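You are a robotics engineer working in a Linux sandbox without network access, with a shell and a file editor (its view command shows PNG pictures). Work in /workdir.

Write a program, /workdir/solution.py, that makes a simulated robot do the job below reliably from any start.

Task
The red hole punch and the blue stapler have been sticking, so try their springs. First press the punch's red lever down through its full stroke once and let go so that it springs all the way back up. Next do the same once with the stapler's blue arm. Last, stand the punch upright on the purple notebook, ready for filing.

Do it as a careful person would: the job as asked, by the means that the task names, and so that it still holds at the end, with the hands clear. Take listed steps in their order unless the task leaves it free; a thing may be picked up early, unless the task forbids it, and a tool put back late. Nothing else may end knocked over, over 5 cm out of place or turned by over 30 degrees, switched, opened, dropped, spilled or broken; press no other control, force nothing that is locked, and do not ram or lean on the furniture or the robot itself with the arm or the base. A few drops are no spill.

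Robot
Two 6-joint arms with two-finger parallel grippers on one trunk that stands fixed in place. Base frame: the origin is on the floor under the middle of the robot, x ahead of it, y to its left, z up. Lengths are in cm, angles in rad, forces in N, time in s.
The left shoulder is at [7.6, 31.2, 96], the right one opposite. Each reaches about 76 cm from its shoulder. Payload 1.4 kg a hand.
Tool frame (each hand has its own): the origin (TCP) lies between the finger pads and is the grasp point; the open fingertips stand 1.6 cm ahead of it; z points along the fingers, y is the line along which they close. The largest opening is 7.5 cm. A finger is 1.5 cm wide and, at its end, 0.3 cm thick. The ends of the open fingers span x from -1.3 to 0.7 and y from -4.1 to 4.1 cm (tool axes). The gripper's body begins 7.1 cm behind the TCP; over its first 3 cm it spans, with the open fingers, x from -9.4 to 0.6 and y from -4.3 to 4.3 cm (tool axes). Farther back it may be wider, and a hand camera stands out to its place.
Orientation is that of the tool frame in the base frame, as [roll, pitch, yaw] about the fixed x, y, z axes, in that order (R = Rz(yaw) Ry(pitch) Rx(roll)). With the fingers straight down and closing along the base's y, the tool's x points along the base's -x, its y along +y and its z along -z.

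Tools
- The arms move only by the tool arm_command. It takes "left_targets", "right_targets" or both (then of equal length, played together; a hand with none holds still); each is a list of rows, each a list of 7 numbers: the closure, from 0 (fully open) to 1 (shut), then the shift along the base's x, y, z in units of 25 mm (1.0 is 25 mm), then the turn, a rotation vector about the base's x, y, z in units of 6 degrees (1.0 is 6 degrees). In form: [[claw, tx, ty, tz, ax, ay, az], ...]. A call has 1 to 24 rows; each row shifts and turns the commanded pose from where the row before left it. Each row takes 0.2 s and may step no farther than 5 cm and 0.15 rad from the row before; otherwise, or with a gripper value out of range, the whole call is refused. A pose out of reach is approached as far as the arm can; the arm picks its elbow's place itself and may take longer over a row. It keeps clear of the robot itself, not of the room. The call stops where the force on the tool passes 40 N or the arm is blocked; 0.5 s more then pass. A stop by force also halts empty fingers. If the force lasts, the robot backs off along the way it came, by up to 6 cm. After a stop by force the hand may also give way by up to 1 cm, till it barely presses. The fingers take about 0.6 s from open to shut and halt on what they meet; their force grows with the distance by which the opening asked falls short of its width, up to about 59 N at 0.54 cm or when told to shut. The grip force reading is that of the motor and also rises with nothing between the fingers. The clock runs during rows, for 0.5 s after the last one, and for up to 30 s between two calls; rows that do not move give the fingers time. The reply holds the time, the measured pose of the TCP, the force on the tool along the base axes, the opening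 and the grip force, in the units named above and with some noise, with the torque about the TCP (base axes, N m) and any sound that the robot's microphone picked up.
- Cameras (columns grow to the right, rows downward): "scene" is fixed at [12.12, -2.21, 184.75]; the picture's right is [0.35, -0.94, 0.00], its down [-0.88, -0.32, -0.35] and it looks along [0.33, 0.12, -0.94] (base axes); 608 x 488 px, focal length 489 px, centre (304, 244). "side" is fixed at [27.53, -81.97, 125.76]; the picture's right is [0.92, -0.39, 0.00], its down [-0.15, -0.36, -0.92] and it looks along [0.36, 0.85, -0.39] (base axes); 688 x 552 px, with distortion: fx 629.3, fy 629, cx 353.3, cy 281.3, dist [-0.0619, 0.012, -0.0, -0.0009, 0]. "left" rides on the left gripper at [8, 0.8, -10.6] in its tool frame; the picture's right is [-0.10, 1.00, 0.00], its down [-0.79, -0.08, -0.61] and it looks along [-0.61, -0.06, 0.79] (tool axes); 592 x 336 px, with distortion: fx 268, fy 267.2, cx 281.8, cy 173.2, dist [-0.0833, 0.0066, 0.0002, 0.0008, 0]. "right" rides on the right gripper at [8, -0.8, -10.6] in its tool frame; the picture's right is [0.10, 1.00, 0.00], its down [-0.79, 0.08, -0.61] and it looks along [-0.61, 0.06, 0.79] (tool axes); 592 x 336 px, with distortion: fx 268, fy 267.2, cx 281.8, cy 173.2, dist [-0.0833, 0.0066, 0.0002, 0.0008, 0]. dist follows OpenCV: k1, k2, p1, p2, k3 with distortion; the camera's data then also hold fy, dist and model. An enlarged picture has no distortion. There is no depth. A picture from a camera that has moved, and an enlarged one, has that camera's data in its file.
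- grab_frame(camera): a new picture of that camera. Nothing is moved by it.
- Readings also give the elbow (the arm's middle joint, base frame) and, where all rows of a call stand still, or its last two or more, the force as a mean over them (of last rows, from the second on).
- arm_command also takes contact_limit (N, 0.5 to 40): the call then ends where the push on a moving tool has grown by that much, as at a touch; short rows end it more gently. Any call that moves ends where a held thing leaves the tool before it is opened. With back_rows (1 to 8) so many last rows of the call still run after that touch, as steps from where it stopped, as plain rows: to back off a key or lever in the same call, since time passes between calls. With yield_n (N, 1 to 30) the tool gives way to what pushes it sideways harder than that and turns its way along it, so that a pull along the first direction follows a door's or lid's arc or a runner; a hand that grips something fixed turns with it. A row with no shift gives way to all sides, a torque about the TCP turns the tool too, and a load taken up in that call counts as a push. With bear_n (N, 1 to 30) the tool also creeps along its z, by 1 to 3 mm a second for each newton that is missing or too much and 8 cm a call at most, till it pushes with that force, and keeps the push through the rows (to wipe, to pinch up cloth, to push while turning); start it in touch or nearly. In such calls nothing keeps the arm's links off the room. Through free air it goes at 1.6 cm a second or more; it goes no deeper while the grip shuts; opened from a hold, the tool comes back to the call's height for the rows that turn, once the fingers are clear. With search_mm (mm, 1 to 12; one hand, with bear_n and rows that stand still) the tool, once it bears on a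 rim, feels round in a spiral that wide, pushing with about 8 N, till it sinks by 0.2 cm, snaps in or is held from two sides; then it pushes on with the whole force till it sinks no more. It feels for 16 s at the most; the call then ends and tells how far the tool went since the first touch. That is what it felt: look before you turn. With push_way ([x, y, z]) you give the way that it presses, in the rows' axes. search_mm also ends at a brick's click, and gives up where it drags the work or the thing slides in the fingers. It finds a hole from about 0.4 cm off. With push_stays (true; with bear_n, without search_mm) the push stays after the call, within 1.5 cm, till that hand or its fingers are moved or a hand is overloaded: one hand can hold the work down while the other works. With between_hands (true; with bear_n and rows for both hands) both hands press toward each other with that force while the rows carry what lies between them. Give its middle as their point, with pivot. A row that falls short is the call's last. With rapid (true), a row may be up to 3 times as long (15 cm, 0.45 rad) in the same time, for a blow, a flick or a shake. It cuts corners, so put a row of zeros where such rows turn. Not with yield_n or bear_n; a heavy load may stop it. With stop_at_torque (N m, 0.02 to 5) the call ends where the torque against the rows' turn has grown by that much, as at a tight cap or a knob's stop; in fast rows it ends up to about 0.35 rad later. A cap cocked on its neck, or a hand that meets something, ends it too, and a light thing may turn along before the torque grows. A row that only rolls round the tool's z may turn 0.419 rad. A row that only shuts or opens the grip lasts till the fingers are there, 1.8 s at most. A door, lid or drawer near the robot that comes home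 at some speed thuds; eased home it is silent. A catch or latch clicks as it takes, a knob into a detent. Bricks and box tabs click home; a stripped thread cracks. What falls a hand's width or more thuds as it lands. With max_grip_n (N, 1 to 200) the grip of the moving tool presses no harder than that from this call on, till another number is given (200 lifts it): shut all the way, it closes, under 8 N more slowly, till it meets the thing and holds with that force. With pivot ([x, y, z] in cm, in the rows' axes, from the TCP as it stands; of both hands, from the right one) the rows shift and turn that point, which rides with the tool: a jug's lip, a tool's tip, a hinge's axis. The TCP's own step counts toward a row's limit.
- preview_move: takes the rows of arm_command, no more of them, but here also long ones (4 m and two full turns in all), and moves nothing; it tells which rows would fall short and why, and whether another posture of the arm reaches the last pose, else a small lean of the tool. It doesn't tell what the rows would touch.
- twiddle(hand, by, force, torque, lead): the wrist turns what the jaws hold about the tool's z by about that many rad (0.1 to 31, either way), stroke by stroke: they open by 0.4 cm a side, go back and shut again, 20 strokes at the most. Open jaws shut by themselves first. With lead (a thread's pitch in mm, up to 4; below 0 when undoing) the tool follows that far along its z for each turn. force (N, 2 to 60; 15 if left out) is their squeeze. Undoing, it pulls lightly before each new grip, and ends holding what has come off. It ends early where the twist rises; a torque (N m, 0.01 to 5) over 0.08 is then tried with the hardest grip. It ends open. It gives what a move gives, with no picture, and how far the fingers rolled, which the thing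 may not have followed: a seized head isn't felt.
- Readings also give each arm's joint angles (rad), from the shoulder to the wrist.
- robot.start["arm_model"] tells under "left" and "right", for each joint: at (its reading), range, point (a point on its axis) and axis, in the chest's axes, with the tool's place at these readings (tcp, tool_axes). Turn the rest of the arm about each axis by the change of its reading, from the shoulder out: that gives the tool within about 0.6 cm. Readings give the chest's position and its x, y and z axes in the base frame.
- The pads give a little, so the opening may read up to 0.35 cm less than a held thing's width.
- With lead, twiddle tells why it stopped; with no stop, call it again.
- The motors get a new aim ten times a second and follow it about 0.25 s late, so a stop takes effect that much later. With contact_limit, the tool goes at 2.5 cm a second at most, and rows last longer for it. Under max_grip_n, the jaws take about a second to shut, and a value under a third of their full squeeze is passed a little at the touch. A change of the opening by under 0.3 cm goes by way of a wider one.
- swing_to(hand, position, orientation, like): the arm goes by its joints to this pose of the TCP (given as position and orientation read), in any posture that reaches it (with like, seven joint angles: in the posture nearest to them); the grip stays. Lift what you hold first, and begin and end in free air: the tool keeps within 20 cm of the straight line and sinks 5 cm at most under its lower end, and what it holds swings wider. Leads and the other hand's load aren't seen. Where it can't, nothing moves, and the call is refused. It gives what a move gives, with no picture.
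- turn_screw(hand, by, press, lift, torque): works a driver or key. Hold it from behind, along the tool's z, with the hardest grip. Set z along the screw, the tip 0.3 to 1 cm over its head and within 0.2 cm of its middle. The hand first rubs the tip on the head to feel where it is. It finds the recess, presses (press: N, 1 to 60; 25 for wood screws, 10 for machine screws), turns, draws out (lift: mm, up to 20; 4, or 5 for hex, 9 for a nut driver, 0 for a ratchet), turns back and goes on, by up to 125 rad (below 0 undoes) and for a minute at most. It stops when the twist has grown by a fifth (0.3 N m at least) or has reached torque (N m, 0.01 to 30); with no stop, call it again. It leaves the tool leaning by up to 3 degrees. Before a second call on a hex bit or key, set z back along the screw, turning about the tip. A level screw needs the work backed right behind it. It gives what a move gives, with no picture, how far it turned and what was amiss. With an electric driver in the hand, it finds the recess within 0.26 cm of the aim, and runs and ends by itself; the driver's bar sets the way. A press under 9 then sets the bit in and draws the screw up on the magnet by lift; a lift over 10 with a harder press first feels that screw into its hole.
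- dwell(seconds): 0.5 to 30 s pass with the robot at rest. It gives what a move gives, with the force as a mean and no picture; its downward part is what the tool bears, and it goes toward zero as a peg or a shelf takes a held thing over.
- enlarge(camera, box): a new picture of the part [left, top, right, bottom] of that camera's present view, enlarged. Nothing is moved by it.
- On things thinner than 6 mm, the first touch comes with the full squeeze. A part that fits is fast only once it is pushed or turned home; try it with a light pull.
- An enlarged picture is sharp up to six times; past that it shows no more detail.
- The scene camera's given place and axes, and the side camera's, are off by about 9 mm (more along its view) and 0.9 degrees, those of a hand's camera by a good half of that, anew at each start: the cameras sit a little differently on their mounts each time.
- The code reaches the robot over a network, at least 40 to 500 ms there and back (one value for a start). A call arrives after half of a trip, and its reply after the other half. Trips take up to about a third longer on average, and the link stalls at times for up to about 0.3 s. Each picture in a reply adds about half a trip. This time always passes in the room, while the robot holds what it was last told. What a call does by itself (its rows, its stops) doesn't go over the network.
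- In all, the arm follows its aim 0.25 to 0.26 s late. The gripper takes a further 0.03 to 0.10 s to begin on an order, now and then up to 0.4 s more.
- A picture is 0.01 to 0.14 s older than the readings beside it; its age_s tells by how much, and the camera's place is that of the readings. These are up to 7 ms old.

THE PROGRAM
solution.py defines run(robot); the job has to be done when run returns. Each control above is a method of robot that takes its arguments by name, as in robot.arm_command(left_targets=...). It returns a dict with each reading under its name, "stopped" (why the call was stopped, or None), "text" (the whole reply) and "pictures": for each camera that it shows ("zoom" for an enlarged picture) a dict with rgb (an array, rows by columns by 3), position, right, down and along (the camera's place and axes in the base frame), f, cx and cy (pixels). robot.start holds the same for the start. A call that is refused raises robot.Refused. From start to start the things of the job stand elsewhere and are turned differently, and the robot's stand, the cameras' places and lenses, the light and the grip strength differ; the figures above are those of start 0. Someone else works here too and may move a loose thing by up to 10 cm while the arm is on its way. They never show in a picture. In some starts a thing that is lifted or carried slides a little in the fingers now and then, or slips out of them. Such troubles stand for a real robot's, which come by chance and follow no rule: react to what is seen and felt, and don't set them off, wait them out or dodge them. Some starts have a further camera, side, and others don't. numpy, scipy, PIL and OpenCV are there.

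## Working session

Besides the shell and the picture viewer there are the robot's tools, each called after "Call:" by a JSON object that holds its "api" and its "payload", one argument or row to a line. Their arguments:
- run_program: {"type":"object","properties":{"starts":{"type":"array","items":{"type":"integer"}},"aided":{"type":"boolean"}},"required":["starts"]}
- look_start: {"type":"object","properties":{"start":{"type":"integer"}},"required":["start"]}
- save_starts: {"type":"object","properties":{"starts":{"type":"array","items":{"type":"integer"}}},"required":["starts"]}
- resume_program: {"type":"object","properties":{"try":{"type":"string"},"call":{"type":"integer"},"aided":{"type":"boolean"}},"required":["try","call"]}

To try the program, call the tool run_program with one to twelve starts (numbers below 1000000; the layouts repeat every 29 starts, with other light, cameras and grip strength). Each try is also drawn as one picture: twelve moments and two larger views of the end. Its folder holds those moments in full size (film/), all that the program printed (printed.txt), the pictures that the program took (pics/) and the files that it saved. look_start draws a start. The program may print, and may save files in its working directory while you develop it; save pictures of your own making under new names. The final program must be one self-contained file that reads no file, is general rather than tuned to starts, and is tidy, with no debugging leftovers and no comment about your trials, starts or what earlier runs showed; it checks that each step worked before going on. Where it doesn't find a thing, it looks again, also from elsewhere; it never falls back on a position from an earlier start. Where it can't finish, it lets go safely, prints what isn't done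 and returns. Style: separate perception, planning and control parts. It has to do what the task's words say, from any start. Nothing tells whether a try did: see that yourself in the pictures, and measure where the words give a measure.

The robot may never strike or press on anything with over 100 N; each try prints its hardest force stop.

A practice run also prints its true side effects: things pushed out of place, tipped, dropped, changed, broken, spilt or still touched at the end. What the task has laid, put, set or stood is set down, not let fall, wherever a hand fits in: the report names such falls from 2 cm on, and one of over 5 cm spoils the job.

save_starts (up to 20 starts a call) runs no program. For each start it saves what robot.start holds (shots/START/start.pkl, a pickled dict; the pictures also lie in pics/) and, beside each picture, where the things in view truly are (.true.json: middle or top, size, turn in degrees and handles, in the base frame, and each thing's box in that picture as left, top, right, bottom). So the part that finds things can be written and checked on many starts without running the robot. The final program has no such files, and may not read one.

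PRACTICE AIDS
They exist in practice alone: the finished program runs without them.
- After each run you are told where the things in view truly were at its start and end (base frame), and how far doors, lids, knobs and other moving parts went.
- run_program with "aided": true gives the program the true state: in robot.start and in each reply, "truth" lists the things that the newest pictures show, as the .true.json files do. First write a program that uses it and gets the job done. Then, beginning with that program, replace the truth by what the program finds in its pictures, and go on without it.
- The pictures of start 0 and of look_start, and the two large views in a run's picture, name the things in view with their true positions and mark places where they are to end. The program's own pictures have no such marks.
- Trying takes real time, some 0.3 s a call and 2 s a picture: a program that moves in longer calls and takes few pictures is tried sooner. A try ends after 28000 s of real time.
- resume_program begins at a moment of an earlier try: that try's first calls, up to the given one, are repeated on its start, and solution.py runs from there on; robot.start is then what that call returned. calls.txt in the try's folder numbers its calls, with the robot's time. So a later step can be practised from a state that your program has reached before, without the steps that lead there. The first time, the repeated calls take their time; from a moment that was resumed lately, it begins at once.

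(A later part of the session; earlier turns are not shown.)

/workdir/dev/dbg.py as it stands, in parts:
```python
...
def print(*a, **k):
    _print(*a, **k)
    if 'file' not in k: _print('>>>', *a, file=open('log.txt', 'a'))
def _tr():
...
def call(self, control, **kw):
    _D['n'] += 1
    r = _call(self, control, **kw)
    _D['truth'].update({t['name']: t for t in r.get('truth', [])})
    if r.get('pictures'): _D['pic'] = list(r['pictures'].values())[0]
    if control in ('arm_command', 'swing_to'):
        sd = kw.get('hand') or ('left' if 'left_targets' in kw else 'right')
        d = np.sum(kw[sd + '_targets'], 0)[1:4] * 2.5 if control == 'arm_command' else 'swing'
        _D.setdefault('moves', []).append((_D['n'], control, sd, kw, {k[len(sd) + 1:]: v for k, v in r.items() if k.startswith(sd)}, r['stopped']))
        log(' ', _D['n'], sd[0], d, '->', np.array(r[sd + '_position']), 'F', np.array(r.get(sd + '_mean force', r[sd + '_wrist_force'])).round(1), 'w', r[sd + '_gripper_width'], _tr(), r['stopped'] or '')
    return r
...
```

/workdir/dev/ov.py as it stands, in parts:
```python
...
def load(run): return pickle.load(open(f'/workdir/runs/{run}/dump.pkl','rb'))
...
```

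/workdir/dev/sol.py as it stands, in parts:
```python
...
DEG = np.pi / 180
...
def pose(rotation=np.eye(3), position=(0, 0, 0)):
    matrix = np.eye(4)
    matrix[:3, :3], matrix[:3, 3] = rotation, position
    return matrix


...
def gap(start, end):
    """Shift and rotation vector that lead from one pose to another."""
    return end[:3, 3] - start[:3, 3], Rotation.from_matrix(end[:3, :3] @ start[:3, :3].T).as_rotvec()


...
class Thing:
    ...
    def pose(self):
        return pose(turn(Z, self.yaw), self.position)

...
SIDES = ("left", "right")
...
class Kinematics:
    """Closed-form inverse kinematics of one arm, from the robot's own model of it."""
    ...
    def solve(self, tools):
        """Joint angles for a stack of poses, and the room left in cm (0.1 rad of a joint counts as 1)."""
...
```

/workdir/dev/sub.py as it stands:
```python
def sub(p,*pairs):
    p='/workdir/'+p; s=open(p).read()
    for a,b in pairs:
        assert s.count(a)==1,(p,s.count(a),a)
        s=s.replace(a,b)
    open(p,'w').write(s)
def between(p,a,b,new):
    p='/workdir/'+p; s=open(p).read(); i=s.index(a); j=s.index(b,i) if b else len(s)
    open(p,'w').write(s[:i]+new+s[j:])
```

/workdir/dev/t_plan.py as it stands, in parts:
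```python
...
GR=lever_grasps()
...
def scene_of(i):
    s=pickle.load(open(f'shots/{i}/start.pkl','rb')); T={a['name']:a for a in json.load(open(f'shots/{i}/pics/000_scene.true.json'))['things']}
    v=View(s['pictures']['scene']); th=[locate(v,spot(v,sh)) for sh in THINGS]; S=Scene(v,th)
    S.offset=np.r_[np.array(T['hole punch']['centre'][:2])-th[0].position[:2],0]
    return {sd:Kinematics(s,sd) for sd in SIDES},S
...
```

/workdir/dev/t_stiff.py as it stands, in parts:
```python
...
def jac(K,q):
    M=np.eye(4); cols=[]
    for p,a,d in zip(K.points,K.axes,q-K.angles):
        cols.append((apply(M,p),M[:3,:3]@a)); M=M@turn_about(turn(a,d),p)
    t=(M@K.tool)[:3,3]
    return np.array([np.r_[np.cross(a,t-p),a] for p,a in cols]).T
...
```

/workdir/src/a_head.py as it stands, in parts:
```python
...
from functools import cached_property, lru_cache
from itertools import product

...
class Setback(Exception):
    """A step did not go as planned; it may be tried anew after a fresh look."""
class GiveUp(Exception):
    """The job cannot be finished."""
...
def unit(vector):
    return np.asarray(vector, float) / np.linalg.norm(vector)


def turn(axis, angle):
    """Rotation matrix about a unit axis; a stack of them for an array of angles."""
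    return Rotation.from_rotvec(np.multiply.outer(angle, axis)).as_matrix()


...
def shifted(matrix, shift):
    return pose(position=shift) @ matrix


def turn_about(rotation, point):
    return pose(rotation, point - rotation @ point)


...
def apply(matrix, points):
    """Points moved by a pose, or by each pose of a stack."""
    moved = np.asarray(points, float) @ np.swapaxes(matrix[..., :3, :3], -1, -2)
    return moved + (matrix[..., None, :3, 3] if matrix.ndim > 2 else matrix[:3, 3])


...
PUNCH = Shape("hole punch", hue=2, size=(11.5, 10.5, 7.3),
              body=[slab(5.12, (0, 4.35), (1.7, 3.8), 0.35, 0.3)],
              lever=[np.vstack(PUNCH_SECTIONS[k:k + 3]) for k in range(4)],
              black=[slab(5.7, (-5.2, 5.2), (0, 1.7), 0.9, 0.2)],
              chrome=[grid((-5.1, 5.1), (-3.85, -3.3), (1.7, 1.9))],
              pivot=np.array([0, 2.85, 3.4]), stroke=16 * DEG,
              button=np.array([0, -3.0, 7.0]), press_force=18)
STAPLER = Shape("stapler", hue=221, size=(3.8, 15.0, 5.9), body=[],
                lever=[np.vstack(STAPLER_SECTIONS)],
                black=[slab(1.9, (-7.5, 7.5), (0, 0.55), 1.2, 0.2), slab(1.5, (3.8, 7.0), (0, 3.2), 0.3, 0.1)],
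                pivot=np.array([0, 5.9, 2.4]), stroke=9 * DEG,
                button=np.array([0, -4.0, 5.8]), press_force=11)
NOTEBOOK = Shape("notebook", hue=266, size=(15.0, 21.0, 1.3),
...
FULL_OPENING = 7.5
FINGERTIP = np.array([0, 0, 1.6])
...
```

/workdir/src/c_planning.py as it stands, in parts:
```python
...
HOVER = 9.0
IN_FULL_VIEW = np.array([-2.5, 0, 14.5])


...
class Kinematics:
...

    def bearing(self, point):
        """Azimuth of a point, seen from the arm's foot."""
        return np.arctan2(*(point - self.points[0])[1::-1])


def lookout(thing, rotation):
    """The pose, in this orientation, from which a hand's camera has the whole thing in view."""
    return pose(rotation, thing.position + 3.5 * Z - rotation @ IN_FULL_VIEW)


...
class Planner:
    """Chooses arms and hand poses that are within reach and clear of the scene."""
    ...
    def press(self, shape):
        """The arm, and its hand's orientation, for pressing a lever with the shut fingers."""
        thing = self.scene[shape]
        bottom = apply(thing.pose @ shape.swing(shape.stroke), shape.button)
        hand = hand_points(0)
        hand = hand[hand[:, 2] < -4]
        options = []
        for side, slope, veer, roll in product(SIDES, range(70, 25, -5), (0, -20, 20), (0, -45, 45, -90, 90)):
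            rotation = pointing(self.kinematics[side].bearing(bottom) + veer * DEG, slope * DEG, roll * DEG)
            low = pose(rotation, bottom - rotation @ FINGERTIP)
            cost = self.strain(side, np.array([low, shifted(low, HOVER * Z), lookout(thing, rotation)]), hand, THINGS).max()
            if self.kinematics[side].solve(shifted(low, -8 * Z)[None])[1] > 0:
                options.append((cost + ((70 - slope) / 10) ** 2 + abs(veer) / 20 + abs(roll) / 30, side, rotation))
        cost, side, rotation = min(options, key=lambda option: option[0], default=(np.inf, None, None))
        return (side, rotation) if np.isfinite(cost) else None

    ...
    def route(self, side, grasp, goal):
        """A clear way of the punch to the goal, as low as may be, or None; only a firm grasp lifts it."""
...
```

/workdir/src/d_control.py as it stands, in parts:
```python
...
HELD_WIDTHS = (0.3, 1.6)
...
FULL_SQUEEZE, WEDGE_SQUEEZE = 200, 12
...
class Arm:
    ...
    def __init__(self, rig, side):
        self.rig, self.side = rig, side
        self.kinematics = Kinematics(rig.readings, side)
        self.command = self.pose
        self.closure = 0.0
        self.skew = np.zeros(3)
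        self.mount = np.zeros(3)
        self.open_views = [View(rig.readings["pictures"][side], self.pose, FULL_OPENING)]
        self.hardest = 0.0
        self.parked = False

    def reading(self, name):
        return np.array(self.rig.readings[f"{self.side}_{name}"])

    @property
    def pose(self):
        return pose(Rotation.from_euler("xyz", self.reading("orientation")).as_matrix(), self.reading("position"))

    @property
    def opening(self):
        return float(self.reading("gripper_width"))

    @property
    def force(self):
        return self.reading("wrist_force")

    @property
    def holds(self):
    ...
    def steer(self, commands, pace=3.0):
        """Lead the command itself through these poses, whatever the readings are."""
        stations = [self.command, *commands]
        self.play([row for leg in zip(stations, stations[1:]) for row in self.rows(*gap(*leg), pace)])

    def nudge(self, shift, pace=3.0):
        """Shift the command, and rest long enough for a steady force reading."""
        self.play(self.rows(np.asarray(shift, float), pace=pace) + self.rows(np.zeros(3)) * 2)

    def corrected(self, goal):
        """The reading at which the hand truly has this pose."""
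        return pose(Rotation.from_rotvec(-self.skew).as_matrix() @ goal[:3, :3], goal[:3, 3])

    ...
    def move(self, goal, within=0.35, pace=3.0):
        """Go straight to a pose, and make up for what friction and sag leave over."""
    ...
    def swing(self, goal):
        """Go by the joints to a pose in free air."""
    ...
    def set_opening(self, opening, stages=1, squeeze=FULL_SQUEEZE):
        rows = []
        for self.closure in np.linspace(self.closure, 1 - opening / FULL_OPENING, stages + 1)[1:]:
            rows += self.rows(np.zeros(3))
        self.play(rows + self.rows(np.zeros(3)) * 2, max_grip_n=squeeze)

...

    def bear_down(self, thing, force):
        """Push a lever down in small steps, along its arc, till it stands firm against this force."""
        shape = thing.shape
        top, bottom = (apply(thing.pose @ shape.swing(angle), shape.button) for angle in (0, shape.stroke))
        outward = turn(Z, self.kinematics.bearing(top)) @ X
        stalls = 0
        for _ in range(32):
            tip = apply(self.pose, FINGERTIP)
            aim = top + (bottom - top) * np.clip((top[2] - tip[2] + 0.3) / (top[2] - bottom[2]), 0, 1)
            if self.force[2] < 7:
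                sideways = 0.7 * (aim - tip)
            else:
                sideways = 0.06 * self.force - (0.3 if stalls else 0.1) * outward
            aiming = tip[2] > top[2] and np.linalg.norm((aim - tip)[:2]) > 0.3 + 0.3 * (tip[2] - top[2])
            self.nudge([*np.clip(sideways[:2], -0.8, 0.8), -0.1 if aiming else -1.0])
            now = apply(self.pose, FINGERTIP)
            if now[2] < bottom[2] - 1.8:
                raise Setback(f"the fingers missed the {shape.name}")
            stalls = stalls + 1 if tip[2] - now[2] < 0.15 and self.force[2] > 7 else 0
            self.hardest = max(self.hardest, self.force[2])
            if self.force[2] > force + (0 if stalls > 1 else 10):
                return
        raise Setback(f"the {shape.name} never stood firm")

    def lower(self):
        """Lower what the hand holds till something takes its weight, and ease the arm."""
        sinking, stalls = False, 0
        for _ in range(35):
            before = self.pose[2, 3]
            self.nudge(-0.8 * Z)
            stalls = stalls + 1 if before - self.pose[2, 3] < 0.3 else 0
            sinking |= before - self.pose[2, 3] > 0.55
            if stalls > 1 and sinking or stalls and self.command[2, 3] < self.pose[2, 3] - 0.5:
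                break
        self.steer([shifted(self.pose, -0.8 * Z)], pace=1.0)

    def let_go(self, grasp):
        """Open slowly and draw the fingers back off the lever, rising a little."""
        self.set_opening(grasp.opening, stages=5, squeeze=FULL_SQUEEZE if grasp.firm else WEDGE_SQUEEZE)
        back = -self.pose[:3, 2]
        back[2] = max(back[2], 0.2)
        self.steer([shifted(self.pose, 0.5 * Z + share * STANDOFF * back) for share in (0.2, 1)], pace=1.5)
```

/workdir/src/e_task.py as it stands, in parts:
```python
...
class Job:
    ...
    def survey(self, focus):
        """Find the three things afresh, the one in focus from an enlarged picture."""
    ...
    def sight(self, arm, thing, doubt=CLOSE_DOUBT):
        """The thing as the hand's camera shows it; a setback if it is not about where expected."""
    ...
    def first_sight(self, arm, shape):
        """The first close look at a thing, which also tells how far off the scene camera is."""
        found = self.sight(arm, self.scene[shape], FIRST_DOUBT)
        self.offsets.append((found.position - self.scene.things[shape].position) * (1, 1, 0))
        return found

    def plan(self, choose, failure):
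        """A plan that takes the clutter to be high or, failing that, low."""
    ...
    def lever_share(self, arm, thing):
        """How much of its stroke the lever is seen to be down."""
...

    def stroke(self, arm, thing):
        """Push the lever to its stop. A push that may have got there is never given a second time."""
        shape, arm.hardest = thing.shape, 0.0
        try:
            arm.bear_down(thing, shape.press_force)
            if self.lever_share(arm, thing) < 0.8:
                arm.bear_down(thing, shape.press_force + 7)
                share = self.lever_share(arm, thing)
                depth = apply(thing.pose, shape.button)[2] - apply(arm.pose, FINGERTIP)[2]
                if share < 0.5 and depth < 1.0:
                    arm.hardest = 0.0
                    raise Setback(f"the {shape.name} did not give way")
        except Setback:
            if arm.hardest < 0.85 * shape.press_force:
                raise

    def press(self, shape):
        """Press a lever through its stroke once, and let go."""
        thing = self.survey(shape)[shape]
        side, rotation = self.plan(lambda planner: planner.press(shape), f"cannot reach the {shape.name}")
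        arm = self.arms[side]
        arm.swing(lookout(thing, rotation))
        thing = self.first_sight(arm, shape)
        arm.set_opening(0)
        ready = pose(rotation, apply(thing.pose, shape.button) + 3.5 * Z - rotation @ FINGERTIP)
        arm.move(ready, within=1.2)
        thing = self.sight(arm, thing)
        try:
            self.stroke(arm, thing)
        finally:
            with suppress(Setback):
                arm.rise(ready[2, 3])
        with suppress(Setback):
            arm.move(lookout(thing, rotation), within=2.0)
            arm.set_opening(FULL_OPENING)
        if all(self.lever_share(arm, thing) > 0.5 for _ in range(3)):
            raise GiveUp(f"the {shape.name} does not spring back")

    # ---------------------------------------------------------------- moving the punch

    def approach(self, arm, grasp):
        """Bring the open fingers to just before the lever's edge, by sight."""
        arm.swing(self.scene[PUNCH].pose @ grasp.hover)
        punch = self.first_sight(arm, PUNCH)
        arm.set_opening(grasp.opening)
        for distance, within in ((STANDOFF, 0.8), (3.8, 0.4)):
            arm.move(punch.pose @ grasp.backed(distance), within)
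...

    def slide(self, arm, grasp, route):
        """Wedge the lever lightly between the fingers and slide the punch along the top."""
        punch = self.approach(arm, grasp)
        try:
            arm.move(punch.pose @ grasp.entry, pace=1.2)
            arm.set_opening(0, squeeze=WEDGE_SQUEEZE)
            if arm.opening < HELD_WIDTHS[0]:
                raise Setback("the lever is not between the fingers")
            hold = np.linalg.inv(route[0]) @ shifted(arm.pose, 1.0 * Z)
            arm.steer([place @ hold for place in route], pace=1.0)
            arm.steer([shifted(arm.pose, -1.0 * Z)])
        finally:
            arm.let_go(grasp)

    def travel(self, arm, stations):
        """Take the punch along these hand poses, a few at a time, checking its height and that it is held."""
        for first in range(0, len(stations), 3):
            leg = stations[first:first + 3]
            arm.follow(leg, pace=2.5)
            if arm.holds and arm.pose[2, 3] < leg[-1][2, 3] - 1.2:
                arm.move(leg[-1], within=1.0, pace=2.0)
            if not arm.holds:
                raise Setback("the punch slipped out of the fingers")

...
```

View /workdir/dev/m1.png

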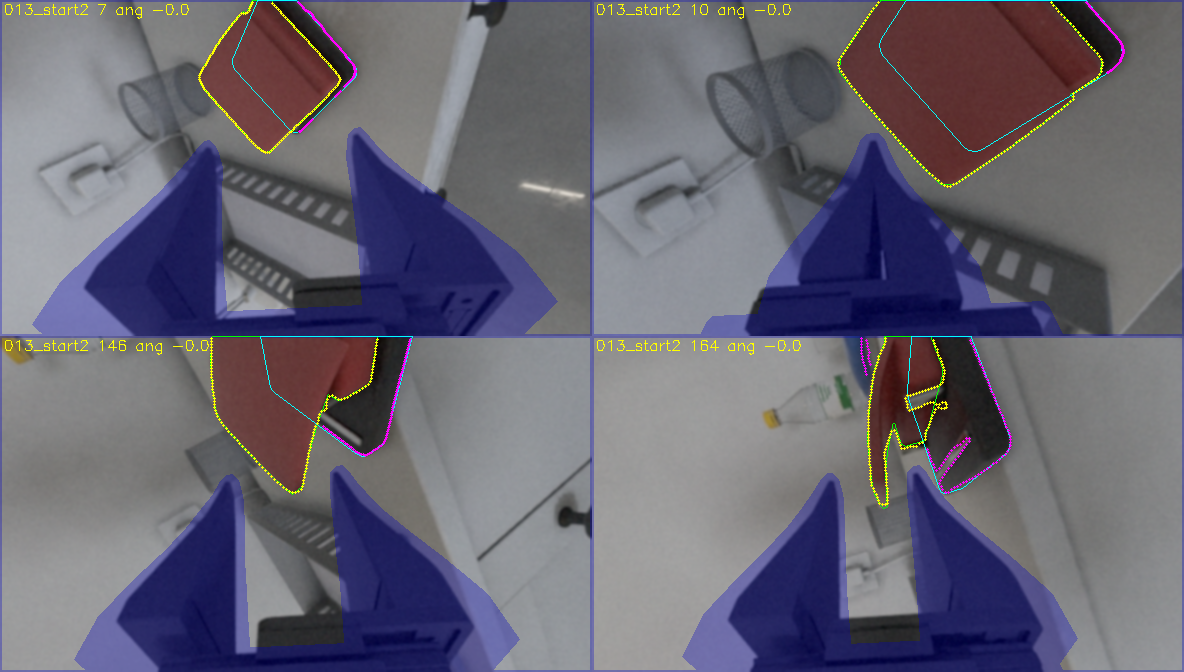

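```bash
cd /workdir && cat > dev/t_block.py <<'E'
import sys,re; sys.path.insert(0,'/workdir/dev')
from t_stiff import *
for run in sys.argv[1:]:
    D=pickle.load(open(f'/workdir/runs/{run}/dump.pkl','rb')); K={s:Kinematics(D['start'],s) for s in SIDES}; cmd={}; big=[]
    for n,c,sd,kw,r,st in D['moves']:
        P=pose(Rotation.from_euler('xyz',r['orientation']).as_matrix(),r['position'])
        if c=='swing_to': cmd[sd]=pose(Rotation.from_euler('xyz',kw['orientation']).as_matrix(),kw['position'])
        elif sd in cmd:
            rows=kw[sd+'_targets']
            if st: rows=rows[:int(re.search(r'row (\d+)',st)[1])]
            for row in rows:
                row=np.array(row); C=cmd[sd]; cmd[sd]=pose(Rotation.from_rotvec(row[4:]*6*DEG).as_matrix()@C[:3,:3],C[:3,3]+row[1:4]*2.5)
        if sd in cmd:
            q=K[sd].solve(P[None])[0][0]; qc,room=K[sd].solve(cmd[sd][None]); e=(qc[0]-q)/DEG; s,ro=gap(P,cmd[sd])
            J=jac(K[sd],q)[:3]/100; F=np.linalg.lstsq(J.T,-e*DEG*[80,80,80,10,10,10],rcond=None)[0]
            line=f"{n} e {e.round(1)} d {s.round(1)} |d| {np.linalg.norm(s):.1f} rot {np.linalg.norm(ro)/DEG:.0f} room {room[0]:.1f} slope {np.degrees(np.arcsin(-P[2,2])):.0f} Ftrue {F.round(0)} Fread {np.round(r.get('mean force',r['wrist_force']))}"
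            if st: print(run,'STOP',line,st[30:60])
            elif (run=='013_start2' and 57<=n<=67): print('    ',line)
            else: big.append((np.abs(e).max(),np.linalg.norm(s),line))
        if st: cmd[sd]=P
    print(' max e',max(big)[2]); print(' max d',max(big,key=lambda b:b[1])[2])
print(K['left'].limits/DEG, K['left'].points, K['left'].tool)
E
python3 dev/t_block.py 012_start12 013_start2 | sed -E 's/ +/ /g; s/\[ /[/g; s/ \]/]/g'
```

```text
012_start12 STOP 100 e [0.3 -0.9 -1.5 -9.9 0.3 0.5] d [0.3 -0.6 6.5] |d| 6.5 rot 12 room 4.9 slope 5 Ftrue [-4. 5. -2.] Fread [0. 1. -0.] the arm was blocked; the comma
012_start12 STOP 104 e [0. -2. -0.5 -5.4 -0.2 1.3] d [0.2 -0.3 5.1] |d| 5.2 rot 8 room 5.5 slope 5 Ftrue [5. -5. -5.] Fread [1. -0. -1.] the arm was blocked; the comma
 max e 62 e [-1.3 2.4 1.1 7.5 2.2 1.7] d [-3. 2.5 -3.3] |d| 5.1 rot 11 room 7.7 slope 32 Ftrue [-3. -4. 8.] Fread [-2. -1. 5.]
 max d 93 e [-0.3 -1.9 -2. -6.7 -0.7 1.3] d [0.5 0.1 6.1] |d| 6.2 rot 11 room 5.2 slope 6 Ftrue [-2. -0. -5.] Fread [-1. -1. -9.]
013_start2 STOP 25 e [0.4 3.6 3.4 14.3 0.5 -3.3] d [-7.2 -0.3 -10.3] |d| 12.6 rot 21 room 5.2 slope 34 Ftrue [8. 0. 7.] Fread [10. 1. 7.] the arm was blocked (hand on s
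013_start2 STOP 31 e [0.7 2.3 3.7 8.2 -0.6 -0.5] d [-4. -0.9 -7.9] |d| 8.9 rot 14 room 4.6 slope 20 Ftrue [14. 0. 3.] Fread [9. 2. 6.] the arm was blocked (hand on s
 57 e [0. 1. 0.1 -0.2 -0.1 -0.] d [-0.1 -0.1 -0.9] |d| 0.9 rot 1 room 6.9 slope 56 Ftrue [-2. 0. 3.] Fread [0. -0. 2.]
 58 e [0.2 1.4 0.3 -0. -0.2 0.] d [-0.4 -0.2 -1.4] |d| 1.5 rot 2 room 7.3 slope 55 Ftrue [-3. 1. 4.] Fread [3. 0. 6.]
 59 e [0.3 2. 0.4 0.3 -0.2 0.1] d [-0.6 -0.3 -2.1] |d| 2.2 rot 3 room 7.8 slope 54 Ftrue [-4. 1. 6.] Fread [4. 0. 6.]
 60 e [0.3 2.5 0.7 0.4 -0.4 0.2] d [-1. -0.4 -2.7] |d| 2.9 rot 4 room 8.3 slope 53 Ftrue [-4. 1. 7.] Fread [2. 0. 8.]
 61 e [0.3 3.3 1. -0.4 -0.6 0.2] d [-1. -0.4 -3.5] |d| 3.7 rot 4 room 8.5 slope 52 Ftrue [-6. 1. 10.] Fread [-3. 0. 10.]
 62 e [0.3 3.4 1.9 -0.9 -0.9 0.1] d [-1.4 -0.4 -4.1] |d| 4.3 rot 5 room 9.0 slope 52 Ftrue [-4. 1. 10.] Fread [-4. 1. 11.]
 63 e [0.3 3.9 2. 0. -0.8 0.2] d [-1.9 -0.4 -4.7] |d| 5.1 rot 6 room 9.5 slope 50 Ftrue [-5. 1. 11.] Fread [-3. 1. 13.]
 64 e [0.3 4.6 2.2 0.9 -0.9 0.1] d [-2.6 -0.4 -5.7] |d| 6.2 rot 8 room 10.0 slope 49 Ftrue [-6. 1. 13.] Fread [-4. 1. 14.]
 65 e [-0.1 3.8 2.7 8. -0.1 0.1] d [-5.3 0.3 -6.9] |d| 8.7 rot 15 room 10.7 slope 42 Ftrue [0. -0. 9.] Fread [-1. 0. 10.]
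 66 e [-0.1 3.9 2.9 8.7 -0.4 0.1] d [-5.8 0.3 -7.3] |d| 9.3 rot 16 room 11.2 slope 41 Ftrue [1. -0. 10.] Fread [1. -0. 10.]
 67 e [-0. 4.5 2.7 8.9 -0.5 0.1] d [-6. 0.2 -7.8] |d| 9.8 rot 16 room 11.3 slope 40 Ftrue [-2. 0. 12.] Fread [-0. 0. 11.]
013_start2 STOP 68 e [0.1 5.3 3.3 11.6 -1.3 0.3] d [-7.4 -0.1 -9.6] |d| 12.2 rot 20 room 11.5 slope 36 Ftrue [-2. 0. 13.] Fread [-0. 0. 12.] the arm was blocked (hand on s
013_start2 STOP 75 e [0. 1.9 3. 11.6 -0.4 -0.3] d [-5.2 0.1 -7.5] |d| 9.2 rot 16 room 11.1 slope 20 Ftrue [10. -0. 3.] Fread [9. 0. 5.] the arm was blocked (hand on s
 max e 24 e [0.2 2.6 3.1 9.9 -0. -2.2] d [-5.5 -0.3 -7.5] |d| 9.3 rot 16 room 5.2 slope 40 Ftrue [8. -0. 4.] Fread [8. 0. 6.]
 max d 24 e [0.2 2.6 3.1 9.9 -0. -2.2] d [-5.5 -0.3 -7.5] |d| 9.3 rot 16 room 5.2 slope 40 Ftrue [8. -0. 4.] Fread [8. 0. 6.]
[[-148. 173.]
 [-88. 118.]
 [2. 175.]
 [-88. 88.]
 [2. 178.]
 [-118. 118.]] [[5.99 30.02 91.91]
 [7.53 31.3 96.]
 [9.33 32.79 122.3]
 [28.36 48.63 127.1]
 [31.43 51.2 119.73]
 [28.39 48.71 116.17]] [[-1. -0. -0. 23.98]
 [-0. 1. 0.01 48.84]
 [0. 0.01 -1. 103.08]
 [0. 0. 0. 1.]]
```

```bash
cd /workdir && python3 - <<'E'
import sys; sys.path.insert(0,'dev')
from sub import *
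sub('src/a_head.py',('button=np.array([0, -3.0, 7.0]), press_force=18','button=np.array([0, -2.7, 6.93]), press_force=20'),('press_force=11','press_force=12'))
sub('src/c_planning.py',
('IN_FULL_VIEW = np.array([-2.5, 0, 14.5])\n','IN_FULL_VIEW = np.array([-4.0, 0, 14.5])\nJOINT_STIFFNESS = np.array([8000, 8000, 8000, 1000, 1000, 1000])  # N cm per rad\nWRIST_LEAN = 14 * DEG\n'),
('''    def bearing(self, point):''','''    def links(self, angles):
        """How each link is moved from the model's pose at these joint angles."""
        turns = [turn_about(turn(axis, change), point)
                 for axis, change, point in zip(self.axes, angles - self.angles, self.points)]
        return list(accumulate(turns, np.matmul))

    def pushing(self, tool, force):
        """The command under which the soft joints push the fingertips down this hard at this pose.

        The push is upright, unless that would strain the wrist; then it leans as far as it must.
        """
        angles = self.solve(tool[None])[0][0]
        links, tip = self.links(angles), apply(tool, FINGERTIP)
        arms = np.array([tip - apply(link, point) for link, point in zip(links, self.points)])
        axes = np.array([link[:3, :3] @ axis for link, axis in zip(links, self.axes)])
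        lean = max(np.arccos(-unit(arms[3])[2]) - WRIST_LEAN, 0)
        push = force * (np.tan(lean) * unit(arms[3] * (1, 1, 0)) - Z)
        return self.links(angles + np.cross(axes, arms) @ push / JOINT_STIFFNESS)[-1] @ self.tool

    def bearing(self, point):'''),
('range(70, 25, -5)','range(80, 35, -5)'),
('''            if self.kinematics[side].solve(shifted(low, -8 * Z)[None])[1] > 0:
                options.append((cost + ((70 - slope) / 10) ** 2 + abs(veer) / 20 + abs(roll) / 30, side, rotation))
''','''            kinematics = self.kinematics[side]
            if cost < np.inf and kinematics.solve(kinematics.pushing(low, shape.press_force + 5)[None])[1] > 0:
                options.append((cost + ((80 - slope) / 12) ** 2 + abs(veer) / 20 + abs(roll) / 30, side, rotation))
'''))
sub('src/a_head.py',('from itertools import product','from itertools import accumulate, product'))
between('src/d_control.py','    def bear_down','    def lower(','''    def touch(self, point):
        """Creep down till the fingertips are about to meet this point, keeping right above it."""
        for _ in range(14):
            miss = point - self.tip
            if miss[2] > -0.9:
                return
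            aiming = np.linalg.norm(miss[:2]) > 0.2 - 0.2 * miss[2]
            self.nudge([*np.clip(0.7 * miss[:2], -0.8, 0.8), -0.2 if aiming else -0.8])
            if self.force[2] > 7:
                break
        raise Setback(f"the {self.side} hand met something on its way down")

    def bear_down(self, least, most):
        """Push down harder and harder till the fingertips stand still under the full force, yielding at each step."""
        rotation, force = self.pose[:3, :3], least
        for _ in range(30):
            before = self.tip
            self.steer([self.kinematics.pushing(pose(rotation, before - rotation @ FINGERTIP), force)])
            yield force
            sunk = before[2] - self.tip[2]
            if force >= most and sunk < 0.12:
                return
            force = min(force + (2.5 if sunk < 0.3 else 1.0), most)

''')
sub('src/d_control.py',('        self.hardest = 0.0\n',''),
('''    @property
    def opening(self):''','''    @property
    def tip(self):
        return apply(self.pose, FINGERTIP)

    @property
    def opening(self):'''))
between('src/e_task.py','    def stroke(','    # ---------------------------------------------------------------- moving','''    def stroke(self, arm, thing):
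        """Push the lever to its stop. A push that may have got there is never given a second time."""
        shape, arrived = thing.shape, False
        bottom = apply(thing.pose @ shape.swing(shape.stroke), shape.button)
        try:
            for least, most in ((4, shape.press_force), (shape.press_force, shape.press_force + 6)):
                for force in arm.bear_down(least, most):
                    off = arm.tip - bottom
                    if off[2] < -1.3 or np.linalg.norm(off[:2]) > 2.2:
                        raise Setback(f"the fingers came off the {shape.name}")
                    arrived |= off[2] < 0.4 and arm.force[2] > 0.55 * shape.press_force
                if self.lever_share(arm, thing) > 0.75:
                    return
            raise Setback(f"the {shape.name} did not give way")
        except Setback:
            if not arrived:
                raise

    def press(self, shape):
        """Press a lever through its stroke once, and let go."""
        thing = self.survey(shape)[shape]
        side, rotation = self.plan(lambda planner: planner.press(shape), f"cannot reach the {shape.name}")
        arm = self.arms[side]
        arm.swing(lookout(thing, rotation))
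        thing = self.first_sight(arm, shape)
        arm.set_opening(0)
        ready = pose(rotation, apply(thing.pose, shape.button) + 3.5 * Z - rotation @ FINGERTIP)
        arm.move(ready, within=1.2)
        thing = self.sight(arm, thing)
        try:
            arm.touch(apply(thing.pose, shape.button))
            self.sight(arm, thing)
            self.stroke(arm, thing)
        finally:
            with suppress(Setback):
                arm.steer([arm.corrected(shifted(ready, 1.5 * Z))], pace=2.0)
        with suppress(Setback):
            arm.move(lookout(thing, rotation), within=2.0)
            arm.set_opening(FULL_OPENING)
        if all(self.lever_share(arm, thing) > 0.5 for _ in range(3)):
            raise GiveUp(f"the {shape.name} does not spring back")

''')
between('src/e_task.py','    def slide(','    def travel','''    def slide(self, arm, grasp, route):
        """Wedge the lever lightly between the fingers and slide the punch along the top."""
        punch = self.approach(arm, grasp)
        try:
            arm.move(punch.pose @ grasp.entry, pace=1.2)
            hold = np.linalg.inv(route[0]) @ arm.pose
            arm.set_opening(0, squeeze=WEDGE_SQUEEZE)
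            if arm.opening < HELD_WIDTHS[0]:
                raise Setback("the lever is not between the fingers")
            arm.set_opening(max(arm.opening - 0.35, 0), squeeze=WEDGE_SQUEEZE)
            arm.steer([shifted(place @ hold, 1.5 * Z) for place in route] + [shifted(route[-1] @ hold, -0.5 * Z)], 1.0)
        finally:
            arm.let_go(grasp)

''')
sub('src/e_task.py',('for force in arm.bear_down','for _ in arm.bear_down'))
sub('src/d_control.py',('yield force\n','yield\n'))
sub('dev/dbg.py',("_tr(), r['stopped'] or '')","f'sl{np.degrees(np.arcsin(-Rotation.from_euler(\"xyz\", r[sd + \"_orientation\"]).as_matrix()[2, 2])):.0f}', _tr(), (r['stopped'] or '')[28:90])"))
E
sh dev/build.sh dev/dbg.py; python3 -c "import sys; sys.path.insert(0,'dev'); import sol"; cat > dev/t_press.py <<'E'
import sys; sys.path.insert(0,'dev')
from t_plan import *
for i in range(1,15):
    K,S=scene_of(i); P=Planner(K,GR,S,10.5); o=[]
    for sh in (PUNCH,STAPLER):
        r=P.press(sh)
        if r:
            b=apply(S[sh].pose@sh.swing(sh.stroke),sh.button); low=pose(r[1],b-r[1]@FINGERTIP); s,ro=gap(low,K[r[0]].pushing(low,sh.press_force))
        o.append(r and f"{b[:2]} {r[0][0]}{np.degrees(np.arcsin(-r[1][2,2])):.0f}/{np.degrees(np.arcsin(r[1][2,1])):.0f} d{s} rot{np.linalg.norm(ro)/DEG:.0f}")
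    print(i,*o)
E
python3 dev/t_press.py
```

```text
1 [63.1 18.1] l60/-30 d[ -6.9   1.2 -10.4] rot19 [54.3  9.9] l65/0 d[-3.9  1.6 -5.2] rot11
2 [69.1 25.2] l55/-35 d[ -7.2   0.  -12.1] rot20 [59.7  9.9] l55/0 d[-4.   1.5 -6.2] rot12
3 [51.6 29.8] l75/0 d[-4.7  0.  -6. ] rot13 [54.3  9.8] l65/0 d[-3.9  1.6 -5.2] rot11
4 [56.6 21.8] l65/0 d[-7.1  1.2 -7.8] rot19 [54.5 10. ] l65/0 d[-3.9  1.6 -5.2] rot11
5 [59.9 34.6] l60/0 d[-7.2 -0.6 -8.8] rot19 [59.4 15. ] l60/0 d[-4.1  1.1 -5.8] rot11
6 [51.8 16.1] l70/0 d[-5.8  1.8 -6.7] rot16 [54.5  5. ] l60/0 d[-3.8  1.9 -5.6] rot11
7 [66.1 26.1] l50/0 d[ -7.3   0.5 -10.9] rot20 [59.5  4.9] l60/-30 d[-3.7  1.5 -6.6] rot11
8 [60.4 25.7] l60/0 d[-7.2  0.6 -8.9] rot19 [54.5  9.9] l65/0 d[-3.9  1.6 -5.2] rot11
9 [57.9 25.2] l65/0 d[-7.1  0.7 -8.1] rot19 [59.4 14.9] l60/0 d[-4.1  1.2 -5.8] rot11
10 [66.3 14.3] l55/-35 d[ -7.    1.3 -11.8] rot20 [54.8  5. ] l60/0 d[-3.8  1.9 -5.7] rot11
11 [55.7 26. ] l70/0 d[-6.1  0.5 -7.2] rot16 [59.5  9.9] l55/0 d[-4.   1.5 -6.2] rot11
12 [52.1 27.8] l75/0 d[-4.7  0.2 -6.1] rot13 [54.7 10. ] l65/0 d[-3.9  1.6 -5.2] rot11
13 [51.  19.6] l75/0 d[-4.5  1.  -6.1] rot13 [54.5 10.1] l65/0 d[-3.9  1.6 -5.2] rot11
14 [57.  25.3] l65/0 d[-7.1  0.6 -7.8] rot19 [54.8  9.8] l65/0 d[-3.9  1.6 -5.2] rot11
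```

```bash
cd /workdir && ls && wc -l src/*.py solution.py && cat src/a_head.py
```

```text
dev
pics
runs
shots
solution.py
src
start0
   186 src/a_head.py
   315 src/b_perception.py
   308 src/c_planning.py
   209 src/d_control.py
   267 src/e_task.py
  1372 solution.py
  2657 total
"""Press the hole punch and the stapler once each, then stand the punch on the notebook.

Lengths are in cm, angles in rad, forces in N. A pose is a 4 x 4 matrix in the base frame.
A thing's own frame has its origin under its middle and z up; where it has a lever,
y points from the pressed end to the hinge.
"""
from collections import namedtuple
from contextlib import suppress
from copy import copy
from dataclasses import dataclass, field, replace
from functools import cached_property, lru_cache
from itertools import accumulate, product

import cv2
import numpy as np
from scipy import ndimage
from scipy.optimize import least_squares
from scipy.spatial import ConvexHull
from scipy.spatial.transform import Rotation

X, Y, Z = np.eye(3)
DEG = np.pi / 180


class Setback(Exception):
    """A step did not go as planned; it may be tried anew after a fresh look."""


class GiveUp(Exception):
    """The job cannot be finished."""


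# ============================================================================ geometry

def unit(vector):
    return np.asarray(vector, float) / np.linalg.norm(vector)


def turn(axis, angle):
    """Rotation matrix about a unit axis; a stack of them for an array of angles."""
    return Rotation.from_rotvec(np.multiply.outer(angle, axis)).as_matrix()


def pose(rotation=np.eye(3), position=(0, 0, 0)):
    matrix = np.eye(4)
    matrix[:3, :3], matrix[:3, 3] = rotation, position
    return matrix


def shifted(matrix, shift):
    return pose(position=shift) @ matrix


def turn_about(rotation, point):
    return pose(rotation, point - rotation @ point)


def yaw_of(matrix):
    return np.arctan2(matrix[1, 0], matrix[0, 0])


def apply(matrix, points):
    """Points moved by a pose, or by each pose of a stack."""
    moved = np.asarray(points, float) @ np.swapaxes(matrix[..., :3, :3], -1, -2)
    return moved + (matrix[..., None, :3, 3] if matrix.ndim > 2 else matrix[:3, 3])


def gap(start, end):
    """Shift and rotation vector that lead from one pose to another."""
    return end[:3, 3] - start[:3, 3], Rotation.from_matrix(end[:3, :3] @ start[:3, :3].T).as_rotvec()


def wrap(angle):
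    return (angle + np.pi) % (2 * np.pi) - np.pi


def grid(xs, ys, zs):
    return np.array(list(product(xs, ys, zs)), float)


# ============================================================================ shapes

@dataclass(frozen=True, eq=False)
class Shape:
    """A thing as convex pieces: coloured and fixed, coloured and hinged, black, and mirroring."""
    name: str
    hue: float
    size: tuple
    body: list
    lever: list = field(default_factory=list)
    black: list = field(default_factory=list)
    chrome: list = field(default_factory=list)
    pivot: np.ndarray = None
    stroke: float = 0.0
    button: np.ndarray = None
    press_force: float = 0.0

    def swing(self, angle):
        """Motion of the lever when it is pressed by this angle."""
        return turn_about(turn(X, angle), self.pivot) if self.lever else np.eye(4)

    def coloured(self, angle):
        swing = self.swing(angle)
        return self.body + [apply(swing, piece) for piece in self.lever]


def slab(half_x, ys, zs, radius, bevel):
    """A box with rounded upright corners and a bevelled top."""
    levels = ((zs[0], radius), (zs[1] - bevel, radius), (zs[1], radius - bevel))
    return np.array([[sx * (half_x - radius + r * np.cos(a)), y + sy * (r * np.sin(a) - radius), z]
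                     for sx in (-1, 1) for sy, y in zip((-1, 1), ys)
                     for a in np.linspace(0, np.pi / 2, 4) for z, r in levels])


def section(y, half_width, bottom, top, crown):
    """Cross-section of a lever with a flat underside and an arched top."""
    return np.array([[u * half_width, y, top - crown * u * u] for u in (-1, -0.6, 0, 0.6, 1)]
                    + [[-half_width, y, bottom], [half_width, y, bottom]])


PUNCH_SECTIONS = [section(*row, 0.22) for row in (
    (2.85, 5.33, 3.70, 4.25), (1.15, 5.33, 4.80, 5.40), (-0.70, 5.33, 5.65, 6.28),
    (-2.40, 5.33, 6.20, 6.85), (-4.00, 5.33, 6.52, 7.18), (-4.80, 4.90, 6.65, 7.25))]
STAPLER_SECTIONS = [section(*row) for row in (
    (-6.85, 0.70, 4.45, 5.35, 0.4), (-6.35, 1.52, 4.40, 5.68, 0.7), (-4.50, 1.72, 4.30, 5.80, 0.7),
    (-1.00, 1.78, 4.10, 5.68, 0.7), (3.00, 1.76, 3.80, 5.00, 0.7), (6.70, 1.65, 3.25, 4.02, 0.6),
    (7.20, 1.00, 3.15, 3.50, 0.3))]

PUNCH = Shape("hole punch", hue=2, size=(11.5, 10.5, 7.3),
              body=[slab(5.12, (0, 4.35), (1.7, 3.8), 0.35, 0.3)],
              lever=[np.vstack(PUNCH_SECTIONS[k:k + 3]) for k in range(4)],
              black=[slab(5.7, (-5.2, 5.2), (0, 1.7), 0.9, 0.2)],
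              chrome=[grid((-5.1, 5.1), (-3.85, -3.3), (1.7, 1.9))],
              pivot=np.array([0, 2.85, 3.4]), stroke=16 * DEG,
              button=np.array([0, -2.7, 6.93]), press_force=20)
STAPLER = Shape("stapler", hue=221, size=(3.8, 15.0, 5.9), body=[],
                lever=[np.vstack(STAPLER_SECTIONS)],
                black=[slab(1.9, (-7.5, 7.5), (0, 0.55), 1.2, 0.2), slab(1.5, (3.8, 7.0), (0, 3.2), 0.3, 0.1)],
                pivot=np.array([0, 5.9, 2.4]), stroke=9 * DEG,
                button=np.array([0, -4.0, 5.8]), press_force=12)
NOTEBOOK = Shape("notebook", hue=266, size=(15.0, 21.0, 1.3),
                 body=[grid((-7.4, 7.4), (-10.5, 10.5), (1.1, 1.3))])
THINGS = (PUNCH, STAPLER, NOTEBOOK)
PUNCH_PINS = grid((-4.5, 4.5), (-0.7, 0), (1.7, 5.0))

FULL_OPENING = 7.5
FINGERTIP = np.array([0, 0, 1.6])
FINGER_PROFILE = np.array([(-7.1, -9.0, 2.9), (-5.7, -9.0, 2.9), (-4.4, -6.6, 2.3),
                           (-2.4, -3.9, 1.3), (0.0, -1.8, 0.6), (1.6, -0.7, 0.3)])
RAIL = grid(np.linspace(-9.4, 0.6, 5), np.linspace(-4.3, 4.3, 3), (-10.1, -7.1))


def finger_points(opening, side, steps=8):
    """Points on one finger in the tool frame; the profile gives z, far x and thickness."""
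    points = []
    for z in np.linspace(-7.1, 1.6, steps):
        far, thickness = (np.interp(z, FINGER_PROFILE[:, 0], FINGER_PROFILE[:, k]) for k in (1, 2))
        points.append(grid(np.linspace(far, 0.7, steps // 2),
                           side * (opening / 2 + np.array([0, thickness])), [z]))
    return np.vstack(points)


@dataclass(frozen=True, eq=False)
class Thing:
    """A shape where it was seen. Skew is how a hand was found turned from its reading."""
    shape: Shape
    position: np.ndarray
    yaw: float
    angle: float = 0.0
    skew: np.ndarray = field(default_factory=lambda: np.zeros(3))
    match: float = 0.0
    cost: float = np.inf

    @property
    def pose(self):
        return pose(turn(Z, self.yaw), self.position)

    def footprint(self, margin=0.0, steps=2):
        xs, ys = (np.linspace(-1, 1, steps) * (side / 2 + margin) for side in self.shape.size[:2])
        return apply(self.pose, grid(xs, ys, [0]))

    def covers(self, points, margin=0.0):
        """Which of these points lie over the thing's footprint."""
        local = np.abs(apply(np.linalg.inv(self.pose), points)[..., :2])
        return (local <= np.array(self.shape.size[:2]) / 2 + margin).all(-1)
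```

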